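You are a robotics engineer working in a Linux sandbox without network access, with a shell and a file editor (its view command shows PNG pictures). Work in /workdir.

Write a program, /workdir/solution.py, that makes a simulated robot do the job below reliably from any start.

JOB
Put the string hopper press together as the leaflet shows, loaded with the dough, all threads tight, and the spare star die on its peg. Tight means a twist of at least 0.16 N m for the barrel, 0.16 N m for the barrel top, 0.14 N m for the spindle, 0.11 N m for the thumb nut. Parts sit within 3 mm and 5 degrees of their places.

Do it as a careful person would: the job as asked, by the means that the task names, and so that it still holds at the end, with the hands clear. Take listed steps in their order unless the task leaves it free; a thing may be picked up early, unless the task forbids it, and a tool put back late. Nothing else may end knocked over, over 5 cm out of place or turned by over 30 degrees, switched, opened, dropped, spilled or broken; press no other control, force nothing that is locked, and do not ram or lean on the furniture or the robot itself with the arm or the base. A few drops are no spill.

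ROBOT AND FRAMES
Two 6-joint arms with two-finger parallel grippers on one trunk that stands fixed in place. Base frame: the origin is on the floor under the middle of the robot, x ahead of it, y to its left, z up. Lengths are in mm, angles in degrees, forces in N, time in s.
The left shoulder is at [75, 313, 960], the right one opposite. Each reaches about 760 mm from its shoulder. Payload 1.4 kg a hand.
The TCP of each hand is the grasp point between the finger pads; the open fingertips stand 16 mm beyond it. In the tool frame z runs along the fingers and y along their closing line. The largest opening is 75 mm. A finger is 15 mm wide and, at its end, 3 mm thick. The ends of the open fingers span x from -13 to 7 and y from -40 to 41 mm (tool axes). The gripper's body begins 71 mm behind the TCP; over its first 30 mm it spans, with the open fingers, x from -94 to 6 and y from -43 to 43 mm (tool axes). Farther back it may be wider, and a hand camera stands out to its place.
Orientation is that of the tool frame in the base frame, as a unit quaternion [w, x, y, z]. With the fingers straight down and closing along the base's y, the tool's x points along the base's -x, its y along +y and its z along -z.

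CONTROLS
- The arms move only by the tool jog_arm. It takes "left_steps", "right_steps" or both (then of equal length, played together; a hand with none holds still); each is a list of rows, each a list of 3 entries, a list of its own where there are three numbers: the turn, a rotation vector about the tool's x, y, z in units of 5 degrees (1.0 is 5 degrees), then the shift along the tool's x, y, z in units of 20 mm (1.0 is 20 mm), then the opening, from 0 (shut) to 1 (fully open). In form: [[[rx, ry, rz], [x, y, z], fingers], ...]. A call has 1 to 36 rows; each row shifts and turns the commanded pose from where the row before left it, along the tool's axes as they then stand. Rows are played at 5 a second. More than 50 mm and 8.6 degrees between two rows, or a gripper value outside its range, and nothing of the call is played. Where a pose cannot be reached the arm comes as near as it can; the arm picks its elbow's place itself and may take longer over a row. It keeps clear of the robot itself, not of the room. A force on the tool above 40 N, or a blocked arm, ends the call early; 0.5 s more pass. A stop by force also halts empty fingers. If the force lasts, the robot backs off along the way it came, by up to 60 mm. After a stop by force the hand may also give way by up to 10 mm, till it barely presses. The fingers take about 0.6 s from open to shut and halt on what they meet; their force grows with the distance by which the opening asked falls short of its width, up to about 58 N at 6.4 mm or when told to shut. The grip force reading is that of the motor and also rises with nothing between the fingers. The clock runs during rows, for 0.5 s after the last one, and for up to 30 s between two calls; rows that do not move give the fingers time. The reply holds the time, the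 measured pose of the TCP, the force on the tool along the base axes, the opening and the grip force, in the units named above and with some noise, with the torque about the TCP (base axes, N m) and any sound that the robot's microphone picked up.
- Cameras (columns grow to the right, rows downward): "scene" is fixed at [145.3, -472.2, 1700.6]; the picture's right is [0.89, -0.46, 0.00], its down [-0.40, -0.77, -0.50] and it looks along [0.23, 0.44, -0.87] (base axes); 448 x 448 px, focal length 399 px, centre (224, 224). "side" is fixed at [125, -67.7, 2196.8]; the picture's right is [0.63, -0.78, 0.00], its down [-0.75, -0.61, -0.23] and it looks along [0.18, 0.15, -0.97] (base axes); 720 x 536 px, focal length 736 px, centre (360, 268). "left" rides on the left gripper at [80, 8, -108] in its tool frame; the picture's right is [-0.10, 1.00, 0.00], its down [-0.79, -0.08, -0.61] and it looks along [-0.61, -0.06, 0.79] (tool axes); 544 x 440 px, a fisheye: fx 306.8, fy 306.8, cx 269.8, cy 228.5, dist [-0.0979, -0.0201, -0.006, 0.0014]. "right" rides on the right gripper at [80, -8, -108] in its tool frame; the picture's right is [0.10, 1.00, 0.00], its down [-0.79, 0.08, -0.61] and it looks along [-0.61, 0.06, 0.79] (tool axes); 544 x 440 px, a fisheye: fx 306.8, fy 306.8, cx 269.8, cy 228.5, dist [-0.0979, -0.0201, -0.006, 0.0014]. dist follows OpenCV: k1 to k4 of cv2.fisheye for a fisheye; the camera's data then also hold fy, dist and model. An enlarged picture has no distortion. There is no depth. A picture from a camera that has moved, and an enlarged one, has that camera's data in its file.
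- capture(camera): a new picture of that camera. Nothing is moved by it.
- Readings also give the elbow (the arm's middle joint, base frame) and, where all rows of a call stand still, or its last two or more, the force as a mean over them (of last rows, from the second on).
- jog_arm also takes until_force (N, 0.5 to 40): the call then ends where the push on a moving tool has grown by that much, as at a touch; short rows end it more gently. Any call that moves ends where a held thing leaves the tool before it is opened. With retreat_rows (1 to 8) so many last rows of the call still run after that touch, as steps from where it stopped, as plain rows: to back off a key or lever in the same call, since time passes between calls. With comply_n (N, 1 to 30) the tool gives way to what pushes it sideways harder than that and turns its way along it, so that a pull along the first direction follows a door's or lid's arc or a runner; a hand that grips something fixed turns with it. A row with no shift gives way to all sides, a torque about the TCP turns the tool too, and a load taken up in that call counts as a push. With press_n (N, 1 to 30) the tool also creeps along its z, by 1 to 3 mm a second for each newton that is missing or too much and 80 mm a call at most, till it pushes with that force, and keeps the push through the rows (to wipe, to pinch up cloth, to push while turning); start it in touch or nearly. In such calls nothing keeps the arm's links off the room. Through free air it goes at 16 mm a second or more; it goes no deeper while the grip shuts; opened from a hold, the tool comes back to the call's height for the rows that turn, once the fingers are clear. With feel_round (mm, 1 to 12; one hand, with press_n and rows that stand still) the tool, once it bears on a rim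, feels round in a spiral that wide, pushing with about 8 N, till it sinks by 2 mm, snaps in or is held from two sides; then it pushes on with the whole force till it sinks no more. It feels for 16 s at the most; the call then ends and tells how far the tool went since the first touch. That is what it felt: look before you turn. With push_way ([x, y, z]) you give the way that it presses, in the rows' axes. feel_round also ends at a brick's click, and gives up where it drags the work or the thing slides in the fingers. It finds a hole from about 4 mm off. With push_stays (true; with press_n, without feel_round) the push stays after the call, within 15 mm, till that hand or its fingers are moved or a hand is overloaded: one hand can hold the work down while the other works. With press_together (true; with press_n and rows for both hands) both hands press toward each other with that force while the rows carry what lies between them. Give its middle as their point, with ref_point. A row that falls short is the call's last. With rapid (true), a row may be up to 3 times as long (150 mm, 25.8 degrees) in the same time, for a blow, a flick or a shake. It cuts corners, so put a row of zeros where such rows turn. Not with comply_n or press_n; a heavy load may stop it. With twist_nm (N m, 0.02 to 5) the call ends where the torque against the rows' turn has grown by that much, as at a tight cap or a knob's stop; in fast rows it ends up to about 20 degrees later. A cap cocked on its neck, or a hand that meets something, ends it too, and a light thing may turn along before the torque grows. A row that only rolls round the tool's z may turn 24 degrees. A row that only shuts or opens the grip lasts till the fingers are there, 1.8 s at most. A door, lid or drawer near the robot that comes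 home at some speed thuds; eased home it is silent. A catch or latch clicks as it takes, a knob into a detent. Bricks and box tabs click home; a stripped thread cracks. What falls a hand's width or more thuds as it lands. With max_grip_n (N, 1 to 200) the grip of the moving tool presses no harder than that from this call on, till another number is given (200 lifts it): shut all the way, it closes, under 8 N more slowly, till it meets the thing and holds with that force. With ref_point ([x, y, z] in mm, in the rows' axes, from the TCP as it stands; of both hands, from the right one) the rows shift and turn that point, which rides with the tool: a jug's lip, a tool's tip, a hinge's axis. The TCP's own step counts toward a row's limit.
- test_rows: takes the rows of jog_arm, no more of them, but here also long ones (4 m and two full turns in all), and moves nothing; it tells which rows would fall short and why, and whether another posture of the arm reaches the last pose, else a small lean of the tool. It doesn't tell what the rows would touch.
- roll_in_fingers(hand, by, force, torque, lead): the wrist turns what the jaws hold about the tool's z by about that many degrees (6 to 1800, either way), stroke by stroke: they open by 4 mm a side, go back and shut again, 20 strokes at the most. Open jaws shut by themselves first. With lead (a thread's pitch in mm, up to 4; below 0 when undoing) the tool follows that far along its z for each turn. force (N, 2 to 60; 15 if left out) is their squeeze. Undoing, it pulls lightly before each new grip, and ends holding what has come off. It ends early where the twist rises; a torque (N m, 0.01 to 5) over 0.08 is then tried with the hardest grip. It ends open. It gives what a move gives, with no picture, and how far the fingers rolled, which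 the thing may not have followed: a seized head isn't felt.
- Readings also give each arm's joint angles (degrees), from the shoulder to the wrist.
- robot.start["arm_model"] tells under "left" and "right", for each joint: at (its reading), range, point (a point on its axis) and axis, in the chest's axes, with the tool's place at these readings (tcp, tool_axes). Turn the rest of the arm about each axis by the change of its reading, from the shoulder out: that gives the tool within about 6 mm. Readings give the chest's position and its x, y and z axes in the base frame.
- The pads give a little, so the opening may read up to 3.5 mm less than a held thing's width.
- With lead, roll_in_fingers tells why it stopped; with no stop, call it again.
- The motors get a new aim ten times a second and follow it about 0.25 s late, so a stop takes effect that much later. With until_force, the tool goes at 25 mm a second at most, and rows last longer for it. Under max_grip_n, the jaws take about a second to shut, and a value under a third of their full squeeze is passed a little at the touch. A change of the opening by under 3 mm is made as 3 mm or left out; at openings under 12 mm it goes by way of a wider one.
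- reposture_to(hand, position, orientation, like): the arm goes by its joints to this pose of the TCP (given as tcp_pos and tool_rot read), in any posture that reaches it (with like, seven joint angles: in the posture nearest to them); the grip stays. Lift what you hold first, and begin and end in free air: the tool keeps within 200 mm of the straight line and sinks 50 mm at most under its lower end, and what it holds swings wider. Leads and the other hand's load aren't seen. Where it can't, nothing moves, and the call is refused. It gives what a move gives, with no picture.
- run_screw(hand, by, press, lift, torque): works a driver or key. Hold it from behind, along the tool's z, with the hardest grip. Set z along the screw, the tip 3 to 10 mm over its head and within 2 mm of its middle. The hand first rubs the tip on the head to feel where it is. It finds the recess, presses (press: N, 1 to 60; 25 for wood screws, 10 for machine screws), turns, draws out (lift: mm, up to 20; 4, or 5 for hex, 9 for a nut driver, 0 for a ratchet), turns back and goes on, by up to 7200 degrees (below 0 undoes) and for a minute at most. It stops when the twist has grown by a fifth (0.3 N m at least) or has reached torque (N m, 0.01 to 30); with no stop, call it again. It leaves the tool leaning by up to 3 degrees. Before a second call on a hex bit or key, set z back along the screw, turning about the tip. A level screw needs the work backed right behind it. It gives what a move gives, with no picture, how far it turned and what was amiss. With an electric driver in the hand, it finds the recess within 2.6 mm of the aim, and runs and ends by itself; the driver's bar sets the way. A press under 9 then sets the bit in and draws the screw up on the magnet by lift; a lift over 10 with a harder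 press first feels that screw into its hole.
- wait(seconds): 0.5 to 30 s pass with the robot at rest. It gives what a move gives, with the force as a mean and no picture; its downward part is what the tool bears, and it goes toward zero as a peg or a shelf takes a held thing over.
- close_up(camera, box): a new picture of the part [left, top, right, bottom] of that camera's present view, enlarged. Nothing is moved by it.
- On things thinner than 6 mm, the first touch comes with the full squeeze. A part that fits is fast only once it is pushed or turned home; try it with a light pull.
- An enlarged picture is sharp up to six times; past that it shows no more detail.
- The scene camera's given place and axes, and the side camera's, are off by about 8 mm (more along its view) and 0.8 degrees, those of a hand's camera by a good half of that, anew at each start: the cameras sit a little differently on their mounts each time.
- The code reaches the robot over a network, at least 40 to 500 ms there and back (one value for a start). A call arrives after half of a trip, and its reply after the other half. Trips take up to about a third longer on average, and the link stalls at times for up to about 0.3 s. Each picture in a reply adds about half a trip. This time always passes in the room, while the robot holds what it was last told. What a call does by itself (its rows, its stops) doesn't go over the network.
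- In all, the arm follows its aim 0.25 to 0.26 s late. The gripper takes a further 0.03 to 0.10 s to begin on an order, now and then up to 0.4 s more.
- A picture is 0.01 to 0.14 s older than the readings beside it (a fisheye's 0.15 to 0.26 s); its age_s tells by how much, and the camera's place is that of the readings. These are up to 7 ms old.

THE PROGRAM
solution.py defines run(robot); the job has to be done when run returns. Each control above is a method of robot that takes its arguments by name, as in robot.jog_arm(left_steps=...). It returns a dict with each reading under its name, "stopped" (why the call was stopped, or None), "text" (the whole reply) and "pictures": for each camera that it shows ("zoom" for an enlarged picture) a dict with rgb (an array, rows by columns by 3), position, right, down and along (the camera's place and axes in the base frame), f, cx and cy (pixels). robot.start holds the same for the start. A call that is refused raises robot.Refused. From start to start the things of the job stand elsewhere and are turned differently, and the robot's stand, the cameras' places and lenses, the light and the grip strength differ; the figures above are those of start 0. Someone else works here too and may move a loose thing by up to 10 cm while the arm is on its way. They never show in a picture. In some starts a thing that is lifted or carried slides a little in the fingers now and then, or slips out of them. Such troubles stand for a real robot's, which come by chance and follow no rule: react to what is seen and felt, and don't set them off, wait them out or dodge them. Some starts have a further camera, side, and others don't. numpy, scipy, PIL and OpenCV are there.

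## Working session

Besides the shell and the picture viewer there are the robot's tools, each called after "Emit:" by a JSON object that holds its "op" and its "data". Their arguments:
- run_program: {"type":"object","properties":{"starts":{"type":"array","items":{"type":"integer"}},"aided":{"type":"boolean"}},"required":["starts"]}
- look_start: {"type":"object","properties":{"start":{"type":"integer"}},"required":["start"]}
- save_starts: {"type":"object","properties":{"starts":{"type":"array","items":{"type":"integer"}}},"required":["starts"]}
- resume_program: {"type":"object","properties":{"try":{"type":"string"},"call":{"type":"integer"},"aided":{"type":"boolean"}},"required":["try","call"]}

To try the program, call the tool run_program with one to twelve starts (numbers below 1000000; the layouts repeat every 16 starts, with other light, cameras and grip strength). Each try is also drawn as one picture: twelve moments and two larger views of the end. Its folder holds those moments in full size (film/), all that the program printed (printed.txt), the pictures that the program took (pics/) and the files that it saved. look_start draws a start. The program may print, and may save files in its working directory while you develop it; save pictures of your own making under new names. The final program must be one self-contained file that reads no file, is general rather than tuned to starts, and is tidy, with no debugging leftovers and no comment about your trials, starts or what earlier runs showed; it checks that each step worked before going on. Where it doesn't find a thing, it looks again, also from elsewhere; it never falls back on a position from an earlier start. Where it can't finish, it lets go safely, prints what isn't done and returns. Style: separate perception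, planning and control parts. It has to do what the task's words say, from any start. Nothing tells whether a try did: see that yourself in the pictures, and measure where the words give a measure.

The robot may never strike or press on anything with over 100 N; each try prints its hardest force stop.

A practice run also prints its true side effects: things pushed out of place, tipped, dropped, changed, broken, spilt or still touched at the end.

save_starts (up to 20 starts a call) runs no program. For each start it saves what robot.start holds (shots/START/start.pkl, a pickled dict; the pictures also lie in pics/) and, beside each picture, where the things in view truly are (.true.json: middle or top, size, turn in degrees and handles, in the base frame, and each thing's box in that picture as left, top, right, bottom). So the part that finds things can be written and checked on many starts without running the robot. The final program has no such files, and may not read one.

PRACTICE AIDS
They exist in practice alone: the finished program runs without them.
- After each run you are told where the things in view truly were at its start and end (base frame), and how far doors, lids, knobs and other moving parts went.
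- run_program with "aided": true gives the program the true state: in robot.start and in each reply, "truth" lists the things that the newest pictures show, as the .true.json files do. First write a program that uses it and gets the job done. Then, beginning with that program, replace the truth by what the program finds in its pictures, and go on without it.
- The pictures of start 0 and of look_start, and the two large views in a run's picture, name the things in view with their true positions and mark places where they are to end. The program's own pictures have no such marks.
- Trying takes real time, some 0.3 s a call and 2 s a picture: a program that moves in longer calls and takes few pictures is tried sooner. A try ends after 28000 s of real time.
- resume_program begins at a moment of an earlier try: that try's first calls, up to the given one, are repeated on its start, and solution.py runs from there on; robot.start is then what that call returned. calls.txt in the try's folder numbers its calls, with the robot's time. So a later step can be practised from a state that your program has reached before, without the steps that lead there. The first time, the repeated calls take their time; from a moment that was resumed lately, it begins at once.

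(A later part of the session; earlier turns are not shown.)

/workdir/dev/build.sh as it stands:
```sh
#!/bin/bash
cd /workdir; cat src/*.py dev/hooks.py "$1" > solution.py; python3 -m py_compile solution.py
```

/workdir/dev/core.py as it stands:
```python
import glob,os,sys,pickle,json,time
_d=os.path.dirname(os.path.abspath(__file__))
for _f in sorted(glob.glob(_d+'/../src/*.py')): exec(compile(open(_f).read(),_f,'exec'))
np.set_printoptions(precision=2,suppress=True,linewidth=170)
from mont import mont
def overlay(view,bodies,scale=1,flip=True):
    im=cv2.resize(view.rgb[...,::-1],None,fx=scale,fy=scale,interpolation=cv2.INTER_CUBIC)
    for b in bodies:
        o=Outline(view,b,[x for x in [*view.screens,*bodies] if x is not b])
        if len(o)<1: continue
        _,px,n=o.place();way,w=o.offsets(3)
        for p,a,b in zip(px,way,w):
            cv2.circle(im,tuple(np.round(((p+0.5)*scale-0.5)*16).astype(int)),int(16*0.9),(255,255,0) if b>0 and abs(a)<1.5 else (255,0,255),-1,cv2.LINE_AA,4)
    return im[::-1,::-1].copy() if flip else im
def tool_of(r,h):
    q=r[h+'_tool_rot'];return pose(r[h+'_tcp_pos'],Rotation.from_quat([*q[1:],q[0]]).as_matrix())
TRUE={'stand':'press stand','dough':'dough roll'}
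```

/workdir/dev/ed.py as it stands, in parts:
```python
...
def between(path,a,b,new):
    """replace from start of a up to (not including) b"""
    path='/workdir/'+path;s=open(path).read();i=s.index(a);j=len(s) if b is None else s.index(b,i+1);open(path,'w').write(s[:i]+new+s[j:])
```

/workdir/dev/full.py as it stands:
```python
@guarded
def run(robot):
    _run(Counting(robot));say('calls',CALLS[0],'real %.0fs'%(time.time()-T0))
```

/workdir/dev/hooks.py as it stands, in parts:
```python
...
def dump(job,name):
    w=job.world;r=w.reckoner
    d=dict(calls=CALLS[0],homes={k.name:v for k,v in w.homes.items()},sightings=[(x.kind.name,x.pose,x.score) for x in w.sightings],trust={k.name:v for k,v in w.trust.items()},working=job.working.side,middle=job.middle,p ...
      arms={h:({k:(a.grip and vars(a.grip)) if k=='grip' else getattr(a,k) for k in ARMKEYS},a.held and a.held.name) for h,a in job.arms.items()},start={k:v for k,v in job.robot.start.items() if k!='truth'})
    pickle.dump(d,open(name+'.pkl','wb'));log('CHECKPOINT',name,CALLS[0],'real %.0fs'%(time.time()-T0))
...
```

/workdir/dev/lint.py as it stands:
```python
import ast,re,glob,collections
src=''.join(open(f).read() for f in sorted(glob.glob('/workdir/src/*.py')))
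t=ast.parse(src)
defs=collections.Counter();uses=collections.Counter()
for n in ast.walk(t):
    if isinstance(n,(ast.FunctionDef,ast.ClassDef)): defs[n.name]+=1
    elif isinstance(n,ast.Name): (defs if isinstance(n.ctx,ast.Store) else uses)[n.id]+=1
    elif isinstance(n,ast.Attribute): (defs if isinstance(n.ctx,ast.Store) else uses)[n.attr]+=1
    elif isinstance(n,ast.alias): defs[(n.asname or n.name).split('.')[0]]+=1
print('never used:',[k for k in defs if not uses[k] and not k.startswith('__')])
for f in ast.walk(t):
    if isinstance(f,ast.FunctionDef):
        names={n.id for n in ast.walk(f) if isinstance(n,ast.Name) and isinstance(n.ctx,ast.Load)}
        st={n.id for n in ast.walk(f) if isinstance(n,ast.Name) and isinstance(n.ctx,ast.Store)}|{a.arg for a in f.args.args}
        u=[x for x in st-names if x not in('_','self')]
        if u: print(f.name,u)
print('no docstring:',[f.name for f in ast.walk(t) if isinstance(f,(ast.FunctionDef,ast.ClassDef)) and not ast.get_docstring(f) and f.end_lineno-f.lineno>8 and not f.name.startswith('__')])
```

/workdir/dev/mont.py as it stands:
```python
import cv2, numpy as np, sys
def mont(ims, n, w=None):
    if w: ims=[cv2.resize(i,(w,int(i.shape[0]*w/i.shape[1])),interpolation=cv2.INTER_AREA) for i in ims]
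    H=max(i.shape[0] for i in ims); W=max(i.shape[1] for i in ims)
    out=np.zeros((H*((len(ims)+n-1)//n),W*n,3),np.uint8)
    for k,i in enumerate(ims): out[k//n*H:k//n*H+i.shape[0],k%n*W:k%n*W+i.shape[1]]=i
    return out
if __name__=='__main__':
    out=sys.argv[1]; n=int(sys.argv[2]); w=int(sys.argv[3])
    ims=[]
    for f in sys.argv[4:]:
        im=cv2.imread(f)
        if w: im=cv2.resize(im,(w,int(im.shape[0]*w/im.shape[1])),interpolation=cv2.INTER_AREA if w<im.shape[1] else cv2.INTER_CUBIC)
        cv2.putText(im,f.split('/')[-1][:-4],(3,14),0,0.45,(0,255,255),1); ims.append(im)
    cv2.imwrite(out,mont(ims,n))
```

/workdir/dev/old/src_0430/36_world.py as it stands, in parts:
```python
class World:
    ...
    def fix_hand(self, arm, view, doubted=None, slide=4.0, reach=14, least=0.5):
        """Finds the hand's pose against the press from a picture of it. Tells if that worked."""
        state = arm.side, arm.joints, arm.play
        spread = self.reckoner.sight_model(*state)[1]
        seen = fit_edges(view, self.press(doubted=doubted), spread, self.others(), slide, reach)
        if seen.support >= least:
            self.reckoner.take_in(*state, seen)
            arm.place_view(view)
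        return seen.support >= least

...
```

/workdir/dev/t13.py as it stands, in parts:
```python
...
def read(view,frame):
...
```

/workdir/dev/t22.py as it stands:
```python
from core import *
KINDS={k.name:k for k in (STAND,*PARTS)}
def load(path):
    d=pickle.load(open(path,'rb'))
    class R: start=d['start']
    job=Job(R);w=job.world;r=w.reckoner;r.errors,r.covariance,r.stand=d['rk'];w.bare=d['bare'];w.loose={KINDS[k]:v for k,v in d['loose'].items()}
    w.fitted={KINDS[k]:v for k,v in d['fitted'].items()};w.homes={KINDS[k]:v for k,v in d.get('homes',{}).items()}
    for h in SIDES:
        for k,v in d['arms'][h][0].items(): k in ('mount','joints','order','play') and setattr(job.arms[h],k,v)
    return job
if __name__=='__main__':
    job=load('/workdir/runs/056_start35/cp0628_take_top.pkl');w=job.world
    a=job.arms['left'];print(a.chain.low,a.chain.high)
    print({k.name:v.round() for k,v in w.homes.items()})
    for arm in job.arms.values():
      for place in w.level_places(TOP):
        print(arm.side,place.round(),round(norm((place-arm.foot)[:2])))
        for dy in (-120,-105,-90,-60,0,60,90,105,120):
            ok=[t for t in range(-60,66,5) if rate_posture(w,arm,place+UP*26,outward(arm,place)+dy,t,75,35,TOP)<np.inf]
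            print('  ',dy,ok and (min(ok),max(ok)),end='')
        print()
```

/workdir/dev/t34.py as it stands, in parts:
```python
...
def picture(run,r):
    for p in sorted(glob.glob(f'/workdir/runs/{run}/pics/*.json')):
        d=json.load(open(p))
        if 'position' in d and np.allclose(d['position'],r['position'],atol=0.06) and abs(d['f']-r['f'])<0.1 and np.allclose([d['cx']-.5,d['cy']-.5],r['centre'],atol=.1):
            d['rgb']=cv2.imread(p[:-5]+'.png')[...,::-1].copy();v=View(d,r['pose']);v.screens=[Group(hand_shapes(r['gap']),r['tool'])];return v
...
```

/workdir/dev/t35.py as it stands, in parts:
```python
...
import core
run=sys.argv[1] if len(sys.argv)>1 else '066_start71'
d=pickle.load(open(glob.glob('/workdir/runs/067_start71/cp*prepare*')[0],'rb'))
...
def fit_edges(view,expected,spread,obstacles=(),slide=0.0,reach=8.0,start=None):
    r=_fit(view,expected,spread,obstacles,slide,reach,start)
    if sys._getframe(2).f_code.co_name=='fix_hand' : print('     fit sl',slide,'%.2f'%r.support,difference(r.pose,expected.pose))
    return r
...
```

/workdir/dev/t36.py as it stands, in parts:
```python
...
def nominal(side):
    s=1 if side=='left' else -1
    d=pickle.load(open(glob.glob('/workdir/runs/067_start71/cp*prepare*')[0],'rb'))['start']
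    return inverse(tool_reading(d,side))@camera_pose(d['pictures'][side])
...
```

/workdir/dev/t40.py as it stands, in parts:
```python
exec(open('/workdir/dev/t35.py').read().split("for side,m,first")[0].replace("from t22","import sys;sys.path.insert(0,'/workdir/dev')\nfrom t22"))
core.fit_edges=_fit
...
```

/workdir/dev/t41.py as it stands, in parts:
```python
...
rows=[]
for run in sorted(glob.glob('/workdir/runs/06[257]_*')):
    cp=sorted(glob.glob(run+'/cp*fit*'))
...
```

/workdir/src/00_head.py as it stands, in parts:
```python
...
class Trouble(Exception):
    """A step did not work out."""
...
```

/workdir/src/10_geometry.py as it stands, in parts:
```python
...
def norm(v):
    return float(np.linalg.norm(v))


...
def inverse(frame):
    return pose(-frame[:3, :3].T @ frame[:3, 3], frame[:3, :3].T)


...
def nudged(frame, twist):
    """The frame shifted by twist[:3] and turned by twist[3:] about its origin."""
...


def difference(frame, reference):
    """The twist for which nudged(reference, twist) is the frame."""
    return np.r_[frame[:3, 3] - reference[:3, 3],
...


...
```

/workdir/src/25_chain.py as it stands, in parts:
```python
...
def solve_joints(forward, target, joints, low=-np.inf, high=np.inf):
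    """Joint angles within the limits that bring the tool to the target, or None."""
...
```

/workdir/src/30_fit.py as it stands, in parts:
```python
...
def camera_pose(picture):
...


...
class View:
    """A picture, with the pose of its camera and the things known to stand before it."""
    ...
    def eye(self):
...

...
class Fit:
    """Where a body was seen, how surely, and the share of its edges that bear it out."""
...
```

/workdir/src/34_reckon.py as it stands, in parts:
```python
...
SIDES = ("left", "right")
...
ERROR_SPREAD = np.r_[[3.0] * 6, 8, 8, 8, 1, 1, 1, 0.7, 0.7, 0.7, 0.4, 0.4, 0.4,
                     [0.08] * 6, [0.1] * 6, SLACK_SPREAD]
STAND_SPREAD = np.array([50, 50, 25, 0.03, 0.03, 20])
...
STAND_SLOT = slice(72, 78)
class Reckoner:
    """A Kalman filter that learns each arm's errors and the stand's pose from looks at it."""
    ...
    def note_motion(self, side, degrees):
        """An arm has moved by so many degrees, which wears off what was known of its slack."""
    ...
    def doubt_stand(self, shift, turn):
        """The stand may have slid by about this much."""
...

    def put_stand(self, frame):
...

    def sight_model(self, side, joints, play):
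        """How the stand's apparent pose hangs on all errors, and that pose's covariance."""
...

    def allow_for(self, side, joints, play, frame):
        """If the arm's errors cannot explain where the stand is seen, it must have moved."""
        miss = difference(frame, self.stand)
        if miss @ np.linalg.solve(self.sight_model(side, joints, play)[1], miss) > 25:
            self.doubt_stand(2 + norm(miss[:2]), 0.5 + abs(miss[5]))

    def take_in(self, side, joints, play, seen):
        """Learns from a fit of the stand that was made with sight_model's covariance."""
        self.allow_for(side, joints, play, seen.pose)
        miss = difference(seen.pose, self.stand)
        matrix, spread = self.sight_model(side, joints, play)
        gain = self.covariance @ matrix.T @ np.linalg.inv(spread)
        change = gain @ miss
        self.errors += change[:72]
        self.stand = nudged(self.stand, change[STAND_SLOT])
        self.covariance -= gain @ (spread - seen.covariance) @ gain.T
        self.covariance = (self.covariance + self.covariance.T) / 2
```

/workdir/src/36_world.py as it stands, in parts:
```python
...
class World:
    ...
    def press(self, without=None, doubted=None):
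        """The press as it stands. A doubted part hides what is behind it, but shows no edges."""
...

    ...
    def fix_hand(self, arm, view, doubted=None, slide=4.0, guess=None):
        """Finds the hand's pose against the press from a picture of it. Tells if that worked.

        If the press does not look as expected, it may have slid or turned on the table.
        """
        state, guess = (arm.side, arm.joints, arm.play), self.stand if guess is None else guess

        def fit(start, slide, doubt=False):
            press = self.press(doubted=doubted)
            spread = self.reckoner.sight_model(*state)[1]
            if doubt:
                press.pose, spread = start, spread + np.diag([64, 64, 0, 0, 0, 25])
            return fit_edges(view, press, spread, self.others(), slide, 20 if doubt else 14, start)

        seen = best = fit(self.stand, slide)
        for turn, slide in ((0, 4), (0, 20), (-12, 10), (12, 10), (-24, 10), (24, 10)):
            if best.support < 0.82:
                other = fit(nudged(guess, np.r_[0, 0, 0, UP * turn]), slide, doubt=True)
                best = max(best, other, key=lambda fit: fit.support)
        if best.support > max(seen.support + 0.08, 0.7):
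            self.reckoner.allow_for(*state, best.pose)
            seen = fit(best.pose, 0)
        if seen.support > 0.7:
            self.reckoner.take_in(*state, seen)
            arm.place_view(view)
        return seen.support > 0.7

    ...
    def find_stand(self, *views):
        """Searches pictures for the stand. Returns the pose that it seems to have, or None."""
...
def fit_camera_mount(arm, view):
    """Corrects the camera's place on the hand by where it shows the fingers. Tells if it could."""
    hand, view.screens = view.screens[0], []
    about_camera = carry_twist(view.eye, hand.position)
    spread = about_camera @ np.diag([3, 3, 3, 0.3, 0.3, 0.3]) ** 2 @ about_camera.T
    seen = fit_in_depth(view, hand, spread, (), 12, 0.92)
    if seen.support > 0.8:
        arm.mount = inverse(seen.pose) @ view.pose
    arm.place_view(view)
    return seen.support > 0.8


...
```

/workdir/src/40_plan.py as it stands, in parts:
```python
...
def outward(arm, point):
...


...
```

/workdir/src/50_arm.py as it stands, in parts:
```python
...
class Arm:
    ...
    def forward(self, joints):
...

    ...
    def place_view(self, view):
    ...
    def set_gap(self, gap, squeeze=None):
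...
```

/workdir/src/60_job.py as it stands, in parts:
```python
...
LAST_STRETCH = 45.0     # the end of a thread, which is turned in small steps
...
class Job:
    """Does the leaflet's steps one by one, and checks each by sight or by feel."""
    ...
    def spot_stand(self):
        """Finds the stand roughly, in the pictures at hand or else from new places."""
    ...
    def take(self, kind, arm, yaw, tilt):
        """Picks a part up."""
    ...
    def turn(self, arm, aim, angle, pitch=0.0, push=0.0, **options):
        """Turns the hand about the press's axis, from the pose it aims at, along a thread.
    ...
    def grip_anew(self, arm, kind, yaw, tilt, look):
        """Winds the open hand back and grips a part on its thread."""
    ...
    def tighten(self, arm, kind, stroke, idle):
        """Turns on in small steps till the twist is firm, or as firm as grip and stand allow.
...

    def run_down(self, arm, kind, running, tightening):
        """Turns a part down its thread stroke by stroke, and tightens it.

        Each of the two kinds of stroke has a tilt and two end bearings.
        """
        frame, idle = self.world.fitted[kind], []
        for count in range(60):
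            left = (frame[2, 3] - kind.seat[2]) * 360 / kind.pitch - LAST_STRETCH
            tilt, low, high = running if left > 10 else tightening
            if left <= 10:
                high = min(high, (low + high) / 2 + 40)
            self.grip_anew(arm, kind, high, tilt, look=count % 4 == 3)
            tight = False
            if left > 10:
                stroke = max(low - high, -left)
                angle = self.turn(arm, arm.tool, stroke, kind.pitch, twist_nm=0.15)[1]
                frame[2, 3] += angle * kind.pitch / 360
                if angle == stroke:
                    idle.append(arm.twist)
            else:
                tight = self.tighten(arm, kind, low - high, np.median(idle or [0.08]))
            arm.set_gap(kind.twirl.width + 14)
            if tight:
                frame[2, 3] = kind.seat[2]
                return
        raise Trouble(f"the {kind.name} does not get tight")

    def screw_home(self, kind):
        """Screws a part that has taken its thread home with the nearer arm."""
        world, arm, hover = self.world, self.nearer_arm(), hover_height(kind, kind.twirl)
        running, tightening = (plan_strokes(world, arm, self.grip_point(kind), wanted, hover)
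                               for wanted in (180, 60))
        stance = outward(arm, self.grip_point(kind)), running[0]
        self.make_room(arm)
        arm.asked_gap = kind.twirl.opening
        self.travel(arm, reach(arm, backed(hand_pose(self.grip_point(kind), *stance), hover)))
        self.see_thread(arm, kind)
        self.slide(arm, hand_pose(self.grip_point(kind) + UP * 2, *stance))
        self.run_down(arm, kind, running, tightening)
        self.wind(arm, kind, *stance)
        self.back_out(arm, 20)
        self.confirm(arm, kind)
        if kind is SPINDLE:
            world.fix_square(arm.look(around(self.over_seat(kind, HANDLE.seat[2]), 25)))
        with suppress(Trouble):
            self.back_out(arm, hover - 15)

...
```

```bash
cd /workdir && cat > dev/t42.py <<'E'
"""replays the calibration looks of hook runs with variants of the filter"""
import sys;sys.path.insert(0,'/workdir/dev')
from t22 import *
import core
def old_take(self, side, joints, play, seen):
    self.allow_for(side, joints, play, seen.pose)
    miss = difference(seen.pose, self.stand)
    matrix, spread = self.sight_model(side, joints, play)
    gain = self.covariance @ matrix.T @ np.linalg.inv(spread)
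    change = gain @ miss
    self.errors += change[:72]
    self.stand = nudged(self.stand, change[STAND_SLOT])
    self.covariance -= gain @ (spread - seen.covariance) @ gain.T
    self.covariance = (self.covariance + self.covariance.T) / 2
def new_take(self, side, joints, play, seen):
    self.allow_for(side, joints, play, seen.pose)
    in_hand = inverse(self.forward(side, joints, play)[0]) @ seen.pose
    errors, stand, change = self.errors, self.stand, np.zeros(78)
    for _ in range(3):
        matrix, spread = self.sight_model(side, joints, play)
        gain = self.covariance @ matrix.T @ np.linalg.inv(spread)
        miss = difference(self.forward(side, joints, play)[0] @ in_hand, self.stand)
        change = gain @ (miss + matrix @ change)
        self.errors, self.stand = errors + change[:72], nudged(stand, change[STAND_SLOT])
    self.covariance -= gain @ (spread - seen.covariance) @ gain.T
    self.covariance = (self.covariance + self.covariance.T) / 2
def extract(run,src=None):
    """measured stand poses in the camera, from a replay with a loose prior"""
    d=pickle.load(open(glob.glob(f'/workdir/runs/{src or run}/cp*prepare*')[0],'rb'))
    class R: start=d['start']
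    job=Job(R);w=job.world;job.spot_stand();stand0=w.stand.copy();M={s:a.mount.copy() for s,a in job.arms.items()}
    P=[]
    for p in sorted(glob.glob(f'/workdir/runs/{run}/pics/*.json'),key=lambda p:int(os.path.basename(p).split('_')[0]))[4:34]:
        j=json.load(open(p));j['rgb']=cv2.imread(p[:-5]+'.png')[...,::-1].copy();P.append(j)
    def see(arm,j):
        tool=camera_pose(j)@inverse(M[arm.side])
        q=solve_joints(arm.chain.forward,tool,np.array([np.sign(arm.chain.axes[0,2])*outward(arm,tool[:3,3]),35,85,50,90,0.]))
        w.reckoner.note_motion(arm.side,np.abs(q-arm.joints).max());arm.joints=q
        return arm.place_view(View(j))
    out=[];i=0
    for side in SIDES:
        arm=job.arms[side]
        while not('dist' not in P[i] and 'dist' in P[i+1] and 'dist' not in P[i+2] and P[i]['position']==P[i+2]['position'] or (np.allclose(P[i]['position'],P[i+2]['position'],atol=1) and 'dist' in P[i+1] and 'dist' not in P[i])): i+=1
        fit_camera_mount(arm,see(arm,P[i]));i+=1;first=True
        while first or 'dist' not in P[i] or np.allclose(P[i]['position'],P[i-1]['position'],atol=1):
            v=see(arm,P[i]);ok=w.fix_hand(arm,v,None,20,w.find_stand(v) if first else None);first=False;i+=1
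            s=fit_edges(v,w.press(),(20,20,20,5,5,5),reach=5)
            if ok and v.dist is None: out.append((side,arm.joints,inverse(arm.tool)@s.pose,np.kron(np.eye(2),arm.tool[:3,:3]).T@s.covariance@np.kron(np.eye(2),arm.tool[:3,:3]),s.support))
    return dict(chains=w.reckoner.chains,stand0=stand0,looks=out)
if __name__=='__main__':
    Reckoner.take_in=new_take;D={}
    for run,src in [(os.path.basename(r),None) for r in sorted(glob.glob('/workdir/runs/06[257]_*'))]+[('066_start71','067_start71')]:
        try: D[run]=extract(run,src);print(run,[(l[0][0],round(l[4],2)) for l in D[run]['looks']],flush=True)
        except Exception as e: print(run,repr(e))
    pickle.dump(D,open('/tmp/cal.pkl','wb'))
E
timeout 560 python3 dev/t42.py
```

```text
062_start36 [('l', 0.92), ('l', 0.94), ('l', 0.94), ('l', 0.94), ('l', 0.9), ('r', 0.95), ('r', 0.93), ('r', 0.94), ('r', 0.94), ('r', 0.94), ('r', 0.95), ('r', 0.94), ('r', 0.95), ('r', 0.95)]
062_start40 [('l', 0.92), ('l', 0.9), ('r', 0.95), ('r', 0.94), ('r', 0.95), ('r', 0.94), ('r', 0.96), ('r', 0.95)]
062_start41 [('l', 0.95), ('l', 0.95), ('l', 0.94), ('l', 0.96), ('l', 0.94), ('r', 0.93), ('r', 0.96), ('r', 0.95), ('r', 0.94)]
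062_start43 TypeError("unsupported operand type(s) for -: 'NoneType' and 'float'")
062_start48 [('l', 0.95), ('l', 0.97), ('l', 0.96), ('l', 0.97), ('l', 0.97), ('r', 0.93), ('r', 0.96), ('r', 0.95), ('r', 0.93)]
062_start49 [('l', 0.9), ('r', 0.96), ('r', 0.98), ('r', 0.95), ('r', 0.96), ('r', 0.96)]
062_start54 [('l', 0.94), ('l', 0.9), ('l', 0.94), ('l', 0.94), ('l', 0.93), ('r', 0.96), ('r', 0.96), ('r', 0.95), ('r', 0.96), ('r', 0.95)]
062_start58 [('l', 0.91), ('l', 0.9), ('l', 0.93), ('l', 0.93), ('l', 0.93), ('r', 0.85), ('r', 0.92), ('r', 0.93), ('r', 0.91), ('r', 0.91)]
065_start59 [('l', 0.91), ('l', 0.92), ('l', 0.92), ('l', 0.93), ('l', 0.91), ('r', 0.94), ('r', 0.95), ('r', 0.94), ('r', 0.97), ('r', 0.96), ('r', 0.96)]
065_start64 [('l', 0.96), ('l', 0.98), ('l', 0.96), ('l', 0.96), ('l', 0.96), ('r', 0.92), ('r', 0.92), ('r', 0.9), ('r', 0.92), ('r', 0.9)]
065_start65 [('l', 0.96), ('l', 0.96), ('l', 0.96), ('l', 0.96), ('l', 0.97), ('r', 0.92), ('r', 0.93), ('r', 0.92), ('r', 0.91), ('r', 0.93)]
065_start68 [('l', 0.91), ('l', 0.92), ('l', 0.93), ('l', 0.92), ('r', 0.95), ('r', 0.96), ('r', 0.96), ('r', 0.96), ('r', 0.96), ('r', 0.96)]
065_start70 [('l', 0.92), ('l', 0.89), ('l', 0.94), ('l', 0.94), ('l', 0.93), ('r', 0.97), ('r', 0.96), ('r', 0.95), ('r', 0.95), ('r', 0.94)]
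065_start72 [('l', 0.92), ('l', 0.93), ('l', 0.94), ('l', 0.94), ('l', 0.95), ('r', 0.96), ('r', 0.95), ('r', 0.94), ('r', 0.93), ('r', 0.93)]
065_start73 [('l', 0.96), ('l', 0.95), ('l', 0.95), ('l', 0.96), ('l', 0.95), ('r', 0.93), ('r', 0.95), ('r', 0.94)]
065_start74 [('l', 0.95), ('l', 0.96), ('l', 0.96), ('l', 0.96), ('l', 0.96), ('r', 0.92), ('r', 0.95), ('r', 0.94), ('r', 0.94)]
067_start71 [('l', 0.94), ('l', 0.92), ('l', 0.94), ('l', 0.94), ('l', 0.95), ('r', 0.92), ('r', 0.94), ('r', 0.92), ('r', 0.94)]
066_start71 [('l', 0.95), ('l', 0.92), ('l', 0.94), ('l', 0.94), ('l', 0.96), ('r', 0.92), ('r', 0.94), ('r', 0.93), ('r', 0.94)]
```

```bash
cd /workdir && cat > dev/t43.py <<'E'
from t42 import *
D=pickle.load(open('/tmp/cal.pkl','rb'))
def replay(d,take,gauge):
    r=Reckoner(d['chains'])
    if gauge:
        sp=np.r_[ERROR_SPREAD,ERROR_SPREAD,STAND_SPREAD].copy()
        sp[0]=0.1;sp[6:9]=0.1;sp[11]=0.1;sp[42:45]*=1.41
        if gauge>1: sp[42]=np.hypot(sp[42],np.radians(2)*626)
        r.covariance=np.diag(sp**2)
    r.put_stand(d['stand0']);last={s:np.zeros(6) for s in SIDES};maha=[];n={s:0 for s in SIDES};probe=None
    for side,q,Z,C,sup in d['looks']:
        n[side]+=1
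        if n[side]>5: continue
        if side=='right' and probe is None: probe=(last['left'],r.forward('left',last['left'],np.zeros(6))[0][:3,3],inverse(r.stand)@r.forward('left',last['left'],np.zeros(6))[0])
        r.note_motion(side,np.abs(q-last[side]).max());last[side]=q;play=np.zeros(6)
        tool=r.forward(side,q,play)[0];A=np.kron(np.eye(2),tool[:3,:3]);Rm=A@C@A.T;S=r.sight_model(side,q,play)[1]
        miss=difference(tool@Z,r.stand);maha.append(miss@np.linalg.solve(S+Rm,miss))
        K=S@np.linalg.inv(S+Rm);take(r,side,q,play,Fit(nudged(r.stand,K@miss),S-K@S,1))
    t=r.forward('left',probe[0],np.zeros(6))[0]
    return maha,norm(t[:3,3]-probe[1]),norm((inverse(r.stand)@t)[:3,3]-probe[2][:3,3]),norm((r.stand-d['stand0'])[:3,3])
tot={}
for run,d in D.items():
    if sum(l[0]=='left' for l in d['looks'])<3: continue
    line=run[-7:]
    for name,take,g in(('old',old_take,0),('it',new_take,0),('old+g',old_take,2),('it+g',new_take,2)):
        m,drift,rel,st=replay(d,take,g);tot.setdefault(name,[]).append((np.mean(m),max(m),drift,rel,st))
        line+=' | %s max %3.0f sum %3.0f dr %4.1f rel %.1f st %2.0f'%(name,max(m),sum(m),drift,rel,st)
    print(line)
for k,v in tot.items(): print(k,np.mean(v,0))
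E
python3 dev/t43.py
```

```text
start36 | old max   5 sum  15 dr  2.3 rel 0.0 st 32 | it max   4 sum  15 dr  2.2 rel 0.0 st 32 | old+g max   5 sum  15 dr  0.2 rel 0.0 st 28 | it+g max   4 sum  15 dr  1.0 rel 0.0 st 29
start41 | old max   7 sum  32 dr 13.1 rel 0.1 st 21 | it max   7 sum  27 dr  2.4 rel 0.1 st 19 | old+g max   8 sum  32 dr  0.2 rel 0.0 st 29 | it+g max   7 sum  27 dr  0.2 rel 0.0 st 29
start48 | old max   7 sum  22 dr  9.0 rel 0.1 st 17 | it max   9 sum  24 dr  2.4 rel 0.0 st 16 | old+g max   8 sum  23 dr  0.1 rel 0.0 st 17 | it+g max   9 sum  24 dr  0.1 rel 0.0 st 17
start54 | old max  16 sum  45 dr  2.0 rel 0.0 st 25 | it max   6 sum  28 dr  3.7 rel 0.0 st 24 | old+g max  14 sum  42 dr  0.1 rel 0.0 st 20 | it+g max   6 sum  28 dr  0.1 rel 0.0 st 20
start58 | old max  12 sum  42 dr  7.1 rel 0.2 st 25 | it max   8 sum  36 dr  7.4 rel 0.1 st 25 | old+g max  12 sum  42 dr  0.1 rel 0.0 st 16 | it+g max   9 sum  36 dr  0.2 rel 0.0 st 15
start59 | old max   6 sum  23 dr  7.4 rel 0.1 st  6 | it max   6 sum  24 dr  9.3 rel 0.2 st  6 | old+g max   6 sum  23 dr  0.1 rel 0.0 st 17 | it+g max   6 sum  24 dr  0.1 rel 0.0 st 17
start64 | old max   7 sum  18 dr  6.7 rel 0.1 st 23 | it max   7 sum  17 dr  1.2 rel 0.0 st 22 | old+g max   7 sum  18 dr  0.1 rel 0.0 st 24 | it+g max   7 sum  17 dr  0.1 rel 0.0 st 24
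start65 | old max   7 sum  31 dr  6.6 rel 0.1 st 19 | it max   7 sum  34 dr  3.3 rel 0.0 st 17 | old+g max   7 sum  32 dr  0.4 rel 0.0 st 13 | it+g max   7 sum  35 dr  0.4 rel 0.0 st 13
start68 | old max  11 sum  25 dr  3.6 rel 0.1 st 18 | it max  10 sum  23 dr  3.7 rel 0.0 st 21 | old+g max  11 sum  25 dr  0.3 rel 0.0 st 22 | it+g max  10 sum  23 dr  0.3 rel 0.0 st 23
start70 | old max  18 sum  46 dr  6.5 rel 0.0 st 31 | it max   9 sum  36 dr  7.3 rel 0.2 st 31 | old+g max  19 sum  48 dr  0.1 rel 0.0 st 26 | it+g max   9 sum  36 dr  0.2 rel 0.0 st 26
start72 | old max   9 sum  29 dr  6.5 rel 0.0 st 24 | it max  10 sum  32 dr 11.7 rel 0.2 st 23 | old+g max   9 sum  30 dr  0.1 rel 0.0 st  8 | it+g max  10 sum  32 dr  0.1 rel 0.0 st  8
start73 | old max  12 sum  26 dr  1.0 rel 0.0 st 19 | it max  12 sum  23 dr  4.5 rel 0.0 st 18 | old+g max  13 sum  27 dr  0.1 rel 0.0 st  8 | it+g max  12 sum  24 dr  0.1 rel 0.0 st  7
start74 | old max  11 sum  33 dr 12.8 rel 0.2 st  8 | it max   5 sum  21 dr  2.5 rel 0.0 st  9 | old+g max   7 sum  25 dr  0.0 rel 0.0 st  8 | it+g max   5 sum  21 dr  0.3 rel 0.0 st  8
start71 | old max  12 sum  28 dr 13.0 rel 0.1 st  9 | it max  11 sum  27 dr  6.7 rel 0.0 st  9 | old+g max  13 sum  31 dr  0.4 rel 0.0 st  7 | it+g max  11 sum  27 dr  0.3 rel 0.0 st  6
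start71 | old max  13 sum  30 dr 12.9 rel 0.1 st  9 | it max  11 sum  29 dr  8.2 rel 0.1 st  9 | old+g max  13 sum  33 dr  0.3 rel 0.0 st  7 | it+g max  11 sum  29 dr  0.2 rel 0.0 st  6
old [ 3.14 10.21  7.36  0.09 19.11]
it [ 2.79  8.03  5.11  0.07 18.82]
old+g [ 3.13 10.08  0.17  0.01 16.63]
it+g [ 2.8   8.08  0.26  0.01 16.57]
```

```bash
cd /workdir && python3 - <<'E'
s=open('dev/t43.py').read()
s=s.replace("for side,q,Z,C,sup in d['looks']:","L=[]\n    for i,l in enumerate(d['looks']):\n        if i==0 or l[0]!=d['looks'][i-1][0]: L.append((l[0],l[1],nudged(l[2],np.linalg.cholesky(4*l[3])@np.random.default_rng(i).normal(size=6)*.5),4*l[3],1))\n        L.append(l)\n    for side,q,Z,C,sup in L:").replace("n[side]>5","n[side]>6")
open('dev/t43.py','w').write(s)
E
python3 dev/t43.py
```

```text
start36 | old max   8 sum  32 dr  4.2 rel 0.0 st 31 | it max   4 sum  16 dr  2.5 rel 0.0 st 32 | old+g max   9 sum  37 dr  0.6 rel 0.0 st 28 | it+g max   4 sum  17 dr  1.0 rel 0.0 st 29
start41 | old max  26 sum  74 dr 14.7 rel 0.1 st 29 | it max   7 sum  29 dr  2.3 rel 0.1 st 19 | old+g max  37 sum  92 dr  0.4 rel 0.0 st 31 | it+g max   7 sum  29 dr  0.2 rel 0.0 st 29
start48 | old max  16 sum  56 dr  5.8 rel 0.0 st 15 | it max   9 sum  25 dr  2.6 rel 0.0 st 16 | old+g max  18 sum  61 dr  0.3 rel 0.0 st 19 | it+g max   9 sum  25 dr  0.1 rel 0.0 st 17
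start54 | old max  49 sum 119 dr  1.1 rel 2.9 st 25 | it max   6 sum  29 dr  3.8 rel 0.0 st 24 | old+g max  30 sum 100 dr  0.3 rel 2.4 st 21 | it+g max   6 sum  29 dr  0.1 rel 0.0 st 20
start58 | old max  33 sum  75 dr  1.1 rel 2.9 st 27 | it max   9 sum  37 dr  7.7 rel 0.1 st 25 | old+g max  31 sum  96 dr  1.5 rel 2.6 st 20 | it+g max   9 sum  37 dr  0.2 rel 0.0 st 15
start59 | old max   9 sum  44 dr 18.3 rel 0.0 st 33 | it max   6 sum  25 dr  9.7 rel 0.2 st  6 | old+g max  21 sum  45 dr  0.2 rel 0.0 st 19 | it+g max   6 sum  25 dr  0.1 rel 0.0 st 17
start64 | old max  28 sum  77 dr  6.0 rel 0.0 st 20 | it max   7 sum  18 dr  1.3 rel 0.0 st 22 | old+g max  34 sum  86 dr  0.3 rel 0.0 st 25 | it+g max   7 sum  18 dr  0.1 rel 0.0 st 24
start65 | old max  11 sum  57 dr  9.7 rel 0.0 st  7 | it max   7 sum  36 dr  3.3 rel 0.0 st 17 | old+g max  11 sum  59 dr  0.4 rel 0.0 st 11 | it+g max   7 sum  36 dr  0.4 rel 0.0 st 13
start68 | old max  23 sum  55 dr 14.6 rel 0.1 st 15 | it max  10 sum  25 dr  3.2 rel 0.0 st 21 | old+g max  25 sum  48 dr  0.7 rel 0.0 st 21 | it+g max  10 sum  25 dr  0.3 rel 0.0 st 22
start70 | old max  31 sum 161 dr  3.2 rel 3.3 st 30 | it max   9 sum  37 dr  7.6 rel 0.2 st 31 | old+g max  35 sum 166 dr  0.2 rel 3.7 st 30 | it+g max   9 sum  37 dr  0.2 rel 0.0 st 26
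start72 | old max  29 sum  89 dr 19.0 rel 3.6 st 14 | it max  10 sum  33 dr 12.9 rel 0.3 st 23 | old+g max   9 sum  41 dr  0.1 rel 0.0 st  8 | it+g max  10 sum  33 dr  0.1 rel 0.0 st  8
start73 | old max  24 sum  73 dr 17.0 rel 0.6 st 13 | it max  12 sum  24 dr  5.0 rel 0.0 st 18 | old+g max  20 sum  54 dr  0.1 rel 0.0 st  9 | it+g max  12 sum  25 dr  0.2 rel 0.0 st  7
start74 | old max  71 sum 102 dr  6.3 rel 4.1 st 18 | it max   5 sum  22 dr  3.0 rel 0.0 st  9 | old+g max  29 sum  86 dr  1.6 rel 3.1 st  8 | it+g max   5 sum  22 dr  0.3 rel 0.0 st  8
start71 | old max  16 sum  86 dr 25.3 rel 0.1 st 43 | it max  11 sum  28 dr  6.5 rel 0.0 st  9 | old+g max  33 sum 119 dr  0.5 rel 5.2 st 13 | it+g max  11 sum  28 dr  0.3 rel 0.0 st  6
start71 | old max  18 sum  91 dr 26.4 rel 0.1 st 44 | it max  11 sum  30 dr  7.9 rel 0.1 st  9 | old+g max  39 sum 129 dr  0.5 rel 4.8 st 13 | it+g max  11 sum  30 dr  0.2 rel 0.0 st  6
old [ 6.93 26.   11.5   1.19 24.28]
it [ 2.4   8.07  5.27  0.07 18.79]
old+g [ 7.1  25.4   0.5   1.45 18.39]
it+g [ 2.41  8.11  0.26  0.01 16.56]
```

```bash
cd /workdir && python3 - <<'E'
import sys; sys.path.insert(0,'/workdir/dev'); from ed import *
between('src/34_reckon.py','    def allow_for(',None,'''    def allow_for(self, side, joints, play, frame):
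        """If the arm's errors cannot explain where the stand is seen, it must have moved.

        If that does not explain it either, the errors are known less well than was thought.
        """
        miss, slot = difference(frame, self.stand), self.slots[side]

        def is_unlikely():
            return miss @ np.linalg.solve(self.sight_model(side, joints, play)[1], miss) > 25

        if is_unlikely():
            self.doubt_stand(2 + norm(miss[:2]), 0.5 + abs(miss[5]))
        if is_unlikely():
            self.covariance[slot, slot] += np.diag(0.1 * ERROR_SPREAD) ** 2

    def take_in(self, side, joints, play, seen):
        """Learns from a fit of the stand that was made with sight_model's covariance.

        The update is iterated, since the errors are too large to act linearly.
        """
        self.allow_for(side, joints, play, seen.pose)
        from_hand = inverse(self.forward(side, joints, play)[0]) @ seen.pose
        errors, stand, change = self.errors, self.stand, np.zeros(78)
        for _ in range(3):
            matrix, spread = self.sight_model(side, joints, play)
            gain = self.covariance @ matrix.T @ np.linalg.inv(spread)
            miss = difference(self.forward(side, joints, play)[0] @ from_hand, self.stand)
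            change = gain @ (miss + matrix @ change)
            self.errors, self.stand = errors + change[:72], nudged(stand, change[STAND_SLOT])
        self.covariance -= gain @ (spread - seen.covariance) @ gain.T
        self.covariance = (self.covariance + self.covariance.T) / 2
''')
sub('src/36_world.py','np.diag([64, 64, 0, 0, 0, 25])','np.diag([8, 8, 2, 0.5, 0.5, 5]) ** 2')
between('src/60_job.py','    def run_down(','    def screw_home','''    def run_down(self, arm, kind, running, tightening):
        """Turns a part down its thread stroke by stroke, and tightens it.

        Each of the two kinds of stroke has a tilt and two end bearings. The tightening begins
        where the part is nearly home, or where the strokes stall.
        """
        frame, idle, stalls = self.world.fitted[kind], [], 0
        for count in range(60):
            left = (frame[2, 3] - kind.seat[2]) * 360 / kind.pitch - LAST_STRETCH
            loose = left > 10 and stalls < 2
            tilt, low, high = running if loose else tightening
            if not loose:
                high = min(high, (low + high) / 2 + 40)
            self.grip_anew(arm, kind, high, tilt, look=count % 4 == 3)
            if loose:
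                stroke = max(low - high, -left)
                angle = self.turn(arm, arm.tool, stroke, kind.pitch, twist_nm=0.15)[1]
                frame[2, 3] += angle * kind.pitch / 360
                tight, stalls = False, 0 if angle == stroke else stalls + 1
                if not stalls:
                    idle.append(arm.twist)
            else:
                tight, stalls = self.tighten(arm, kind, low - high, np.median(idle or [0.08])), 0
            arm.set_gap(kind.twirl.width + 14)
            if tight:
                frame[2, 3] = kind.seat[2]
                return
        raise Trouble(f"the {kind.name} does not get tight")

''')
E
python3 dev/t35.py 2>&1 | cut -c1-170 | tail -32; grep -h "TEXT jog" runs/065_*/dev.log | grep -i "twist\|torque" | cut -c1-170 | head -20;  grep -c "twist\|torque" runs/065_*/dev.log
```

```text
[523.3   20.41 720.  ] 130.61115314820114
left mount True [ 1.47  4.9  -0.41  0.25 -0.26 -0.24]
 guess [  7.38 -17.14   1.22  -2.4   -0.13  -2.72]
     fit sl 20 0.95 [  7.39 -17.12   1.23  -2.39  -0.14  -2.74]
7 True
     fit sl 20 0.95 [-0.06  0.2   0.59 -0.06 -0.05  0.1 ]
8 True stand [535.08  25.31 711.33] 129.1 zeros [-0.69  0.88  0.39  0.04  2.43 -0.34 -0.22 -0.09  0.89 -0.41  0.25  0.1 ]
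     fit sl 20 0.92 [-0.72 -0.09  0.62  0.2   0.19  0.12]
12 True stand [535.79  26.62 711.99] 130.1 zeros [-0.86  0.76  0.47  0.01  2.32  0.55 -0.24 -0.12  0.82 -0.1  -0.02  0.12]
     fit sl 20 0.94 [ 2.01  1.14  2.71  0.22 -0.31  0.32]
16 True stand [536.88  34.18 716.58] 131.4 zeros [-1.57  0.4   0.83  0.48  1.93  1.07 -0.26 -0.26  0.35  0.07 -0.48  0.21]
     fit sl 20 0.94 [ 2.42  2.86 -0.08 -0.14 -0.12  0.12]
20 True stand [540.46  41.89 718.97] 132.8 zeros [-2.25  0.03  0.98  0.87  2.19  1.67 -0.32 -0.4   0.11 -0.17 -0.73  0.21]
     fit sl 20 0.96 [-0.51 -0.41 -0.53  0.2  -0.04  0.02]
23 True stand [540.06  41.42 718.22] 133.1 zeros [-2.19  0.09  1.02  0.82  2.19  2.   -0.32 -0.4   0.18 -0.13 -0.72  0.21]
right mount True [10.54 -1.59 -8.83  0.2   0.19 -0.22]
 guess [ -9.5  -33.61  -3.03   0.15   2.29  -9.36]
     fit sl 20 0.84 [ -9.17 -30.86  -5.25   1.11   3.07  -7.27]
38 True
     fit sl 20 0.92 [-0.6  -2.41  2.77 -0.68 -0.86 -2.  ]
39 True stand [529.71  28.52 718.37] 131.2 zeros [ 2.1   0.16 -0.69 -1.24  0.83 -5.16  2.44 -1.4  -0.98  0.26  0.15  0.25]
     fit sl 20 0.94 [-0.78 -0.76  0.1   0.07  0.52 -0.27]
43 True stand [530.54  28.67 719.29] 131.3 zeros [ 2.03 -0.11 -0.53 -1.41  0.84 -5.62  2.15 -0.55 -1.79  0.38  0.27  0.24]
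     fit sl 20 0.93 [ 0.03  0.03 -0.04 -0.   -0.01 -0.  ]
44 True stand [530.51  28.71 719.2 ] 131.3 zeros [ 2.04 -0.09 -0.5  -1.44  0.82 -5.61  2.18 -0.58 -1.71  0.37  0.25  0.23]
     fit sl 20 0.93 [ 2.72  1.76  0.45  0.46  0.12 -0.19]
49 True stand [531.33  27.6  716.84] 131.5 zeros [ 1.65 -0.21  0.8  -2.52  0.49 -6.27  2.07  1.71  0.56  0.19 -0.06  0.18]
     fit sl 20 0.94 [ 0.02  0.   -0.01 -0.    0.    0.  ]
50 True stand [531.33  27.6  716.82] 131.5 zeros [ 1.66 -0.21  0.81 -2.53  0.49 -6.27  2.07  1.69  0.57  0.19 -0.06  0.18]
     fit sl 20 0.94 [ 0.49  1.6   0.79  0.25  0.04 -0.11]
54 True stand [531.07  27.61 716.52] 131.5 zeros [ 1.68 -0.22  1.02 -2.59  0.32 -6.34  2.34  1.69  0.87  0.06 -0.17  0.14]
[158] TEXT jog_arm stopped in row 14 (right hand): the torque grew by the amount asked; the commanded pose is now the measured one ['stopped in row 14 (right hand): the t
runs/065_start59/dev.log:0
runs/065_start64/dev.log:0
runs/065_start65/dev.log:0
runs/065_start68/dev.log:0
runs/065_start70/dev.log:1
runs/065_start72/dev.log:0
runs/065_start73/dev.log:0
runs/065_start74/dev.log:0
```

```bash
cd /workdir && python3 - <<'E'
import sys; sys.path.insert(0,'/workdir/dev'); from ed import *
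sub('src/36_world.py','''        state, guess = (arm.side, arm.joints, arm.play), self.stand if guess is None else guess
''','''        state = arm.side, arm.joints, arm.play
        guess, enough = (self.stand, 0.82) if guess is None else (guess, 0.9)
''')
sub('src/36_world.py','if best.support < 0.82:','if best.support < enough:')
sub('src/36_world.py','if best.support > max(seen.support + 0.08, 0.7):','if best.support > max(seen.support + 0.06, 0.7):')
E
python3 dev/lint.py; awk 'length>100' src/*.py; dev/build.sh dev/full.py
```

```text
never used: ['run', '_']
edges ['eye']
hides ['eye']
no docstring: ['stand_shapes']
```

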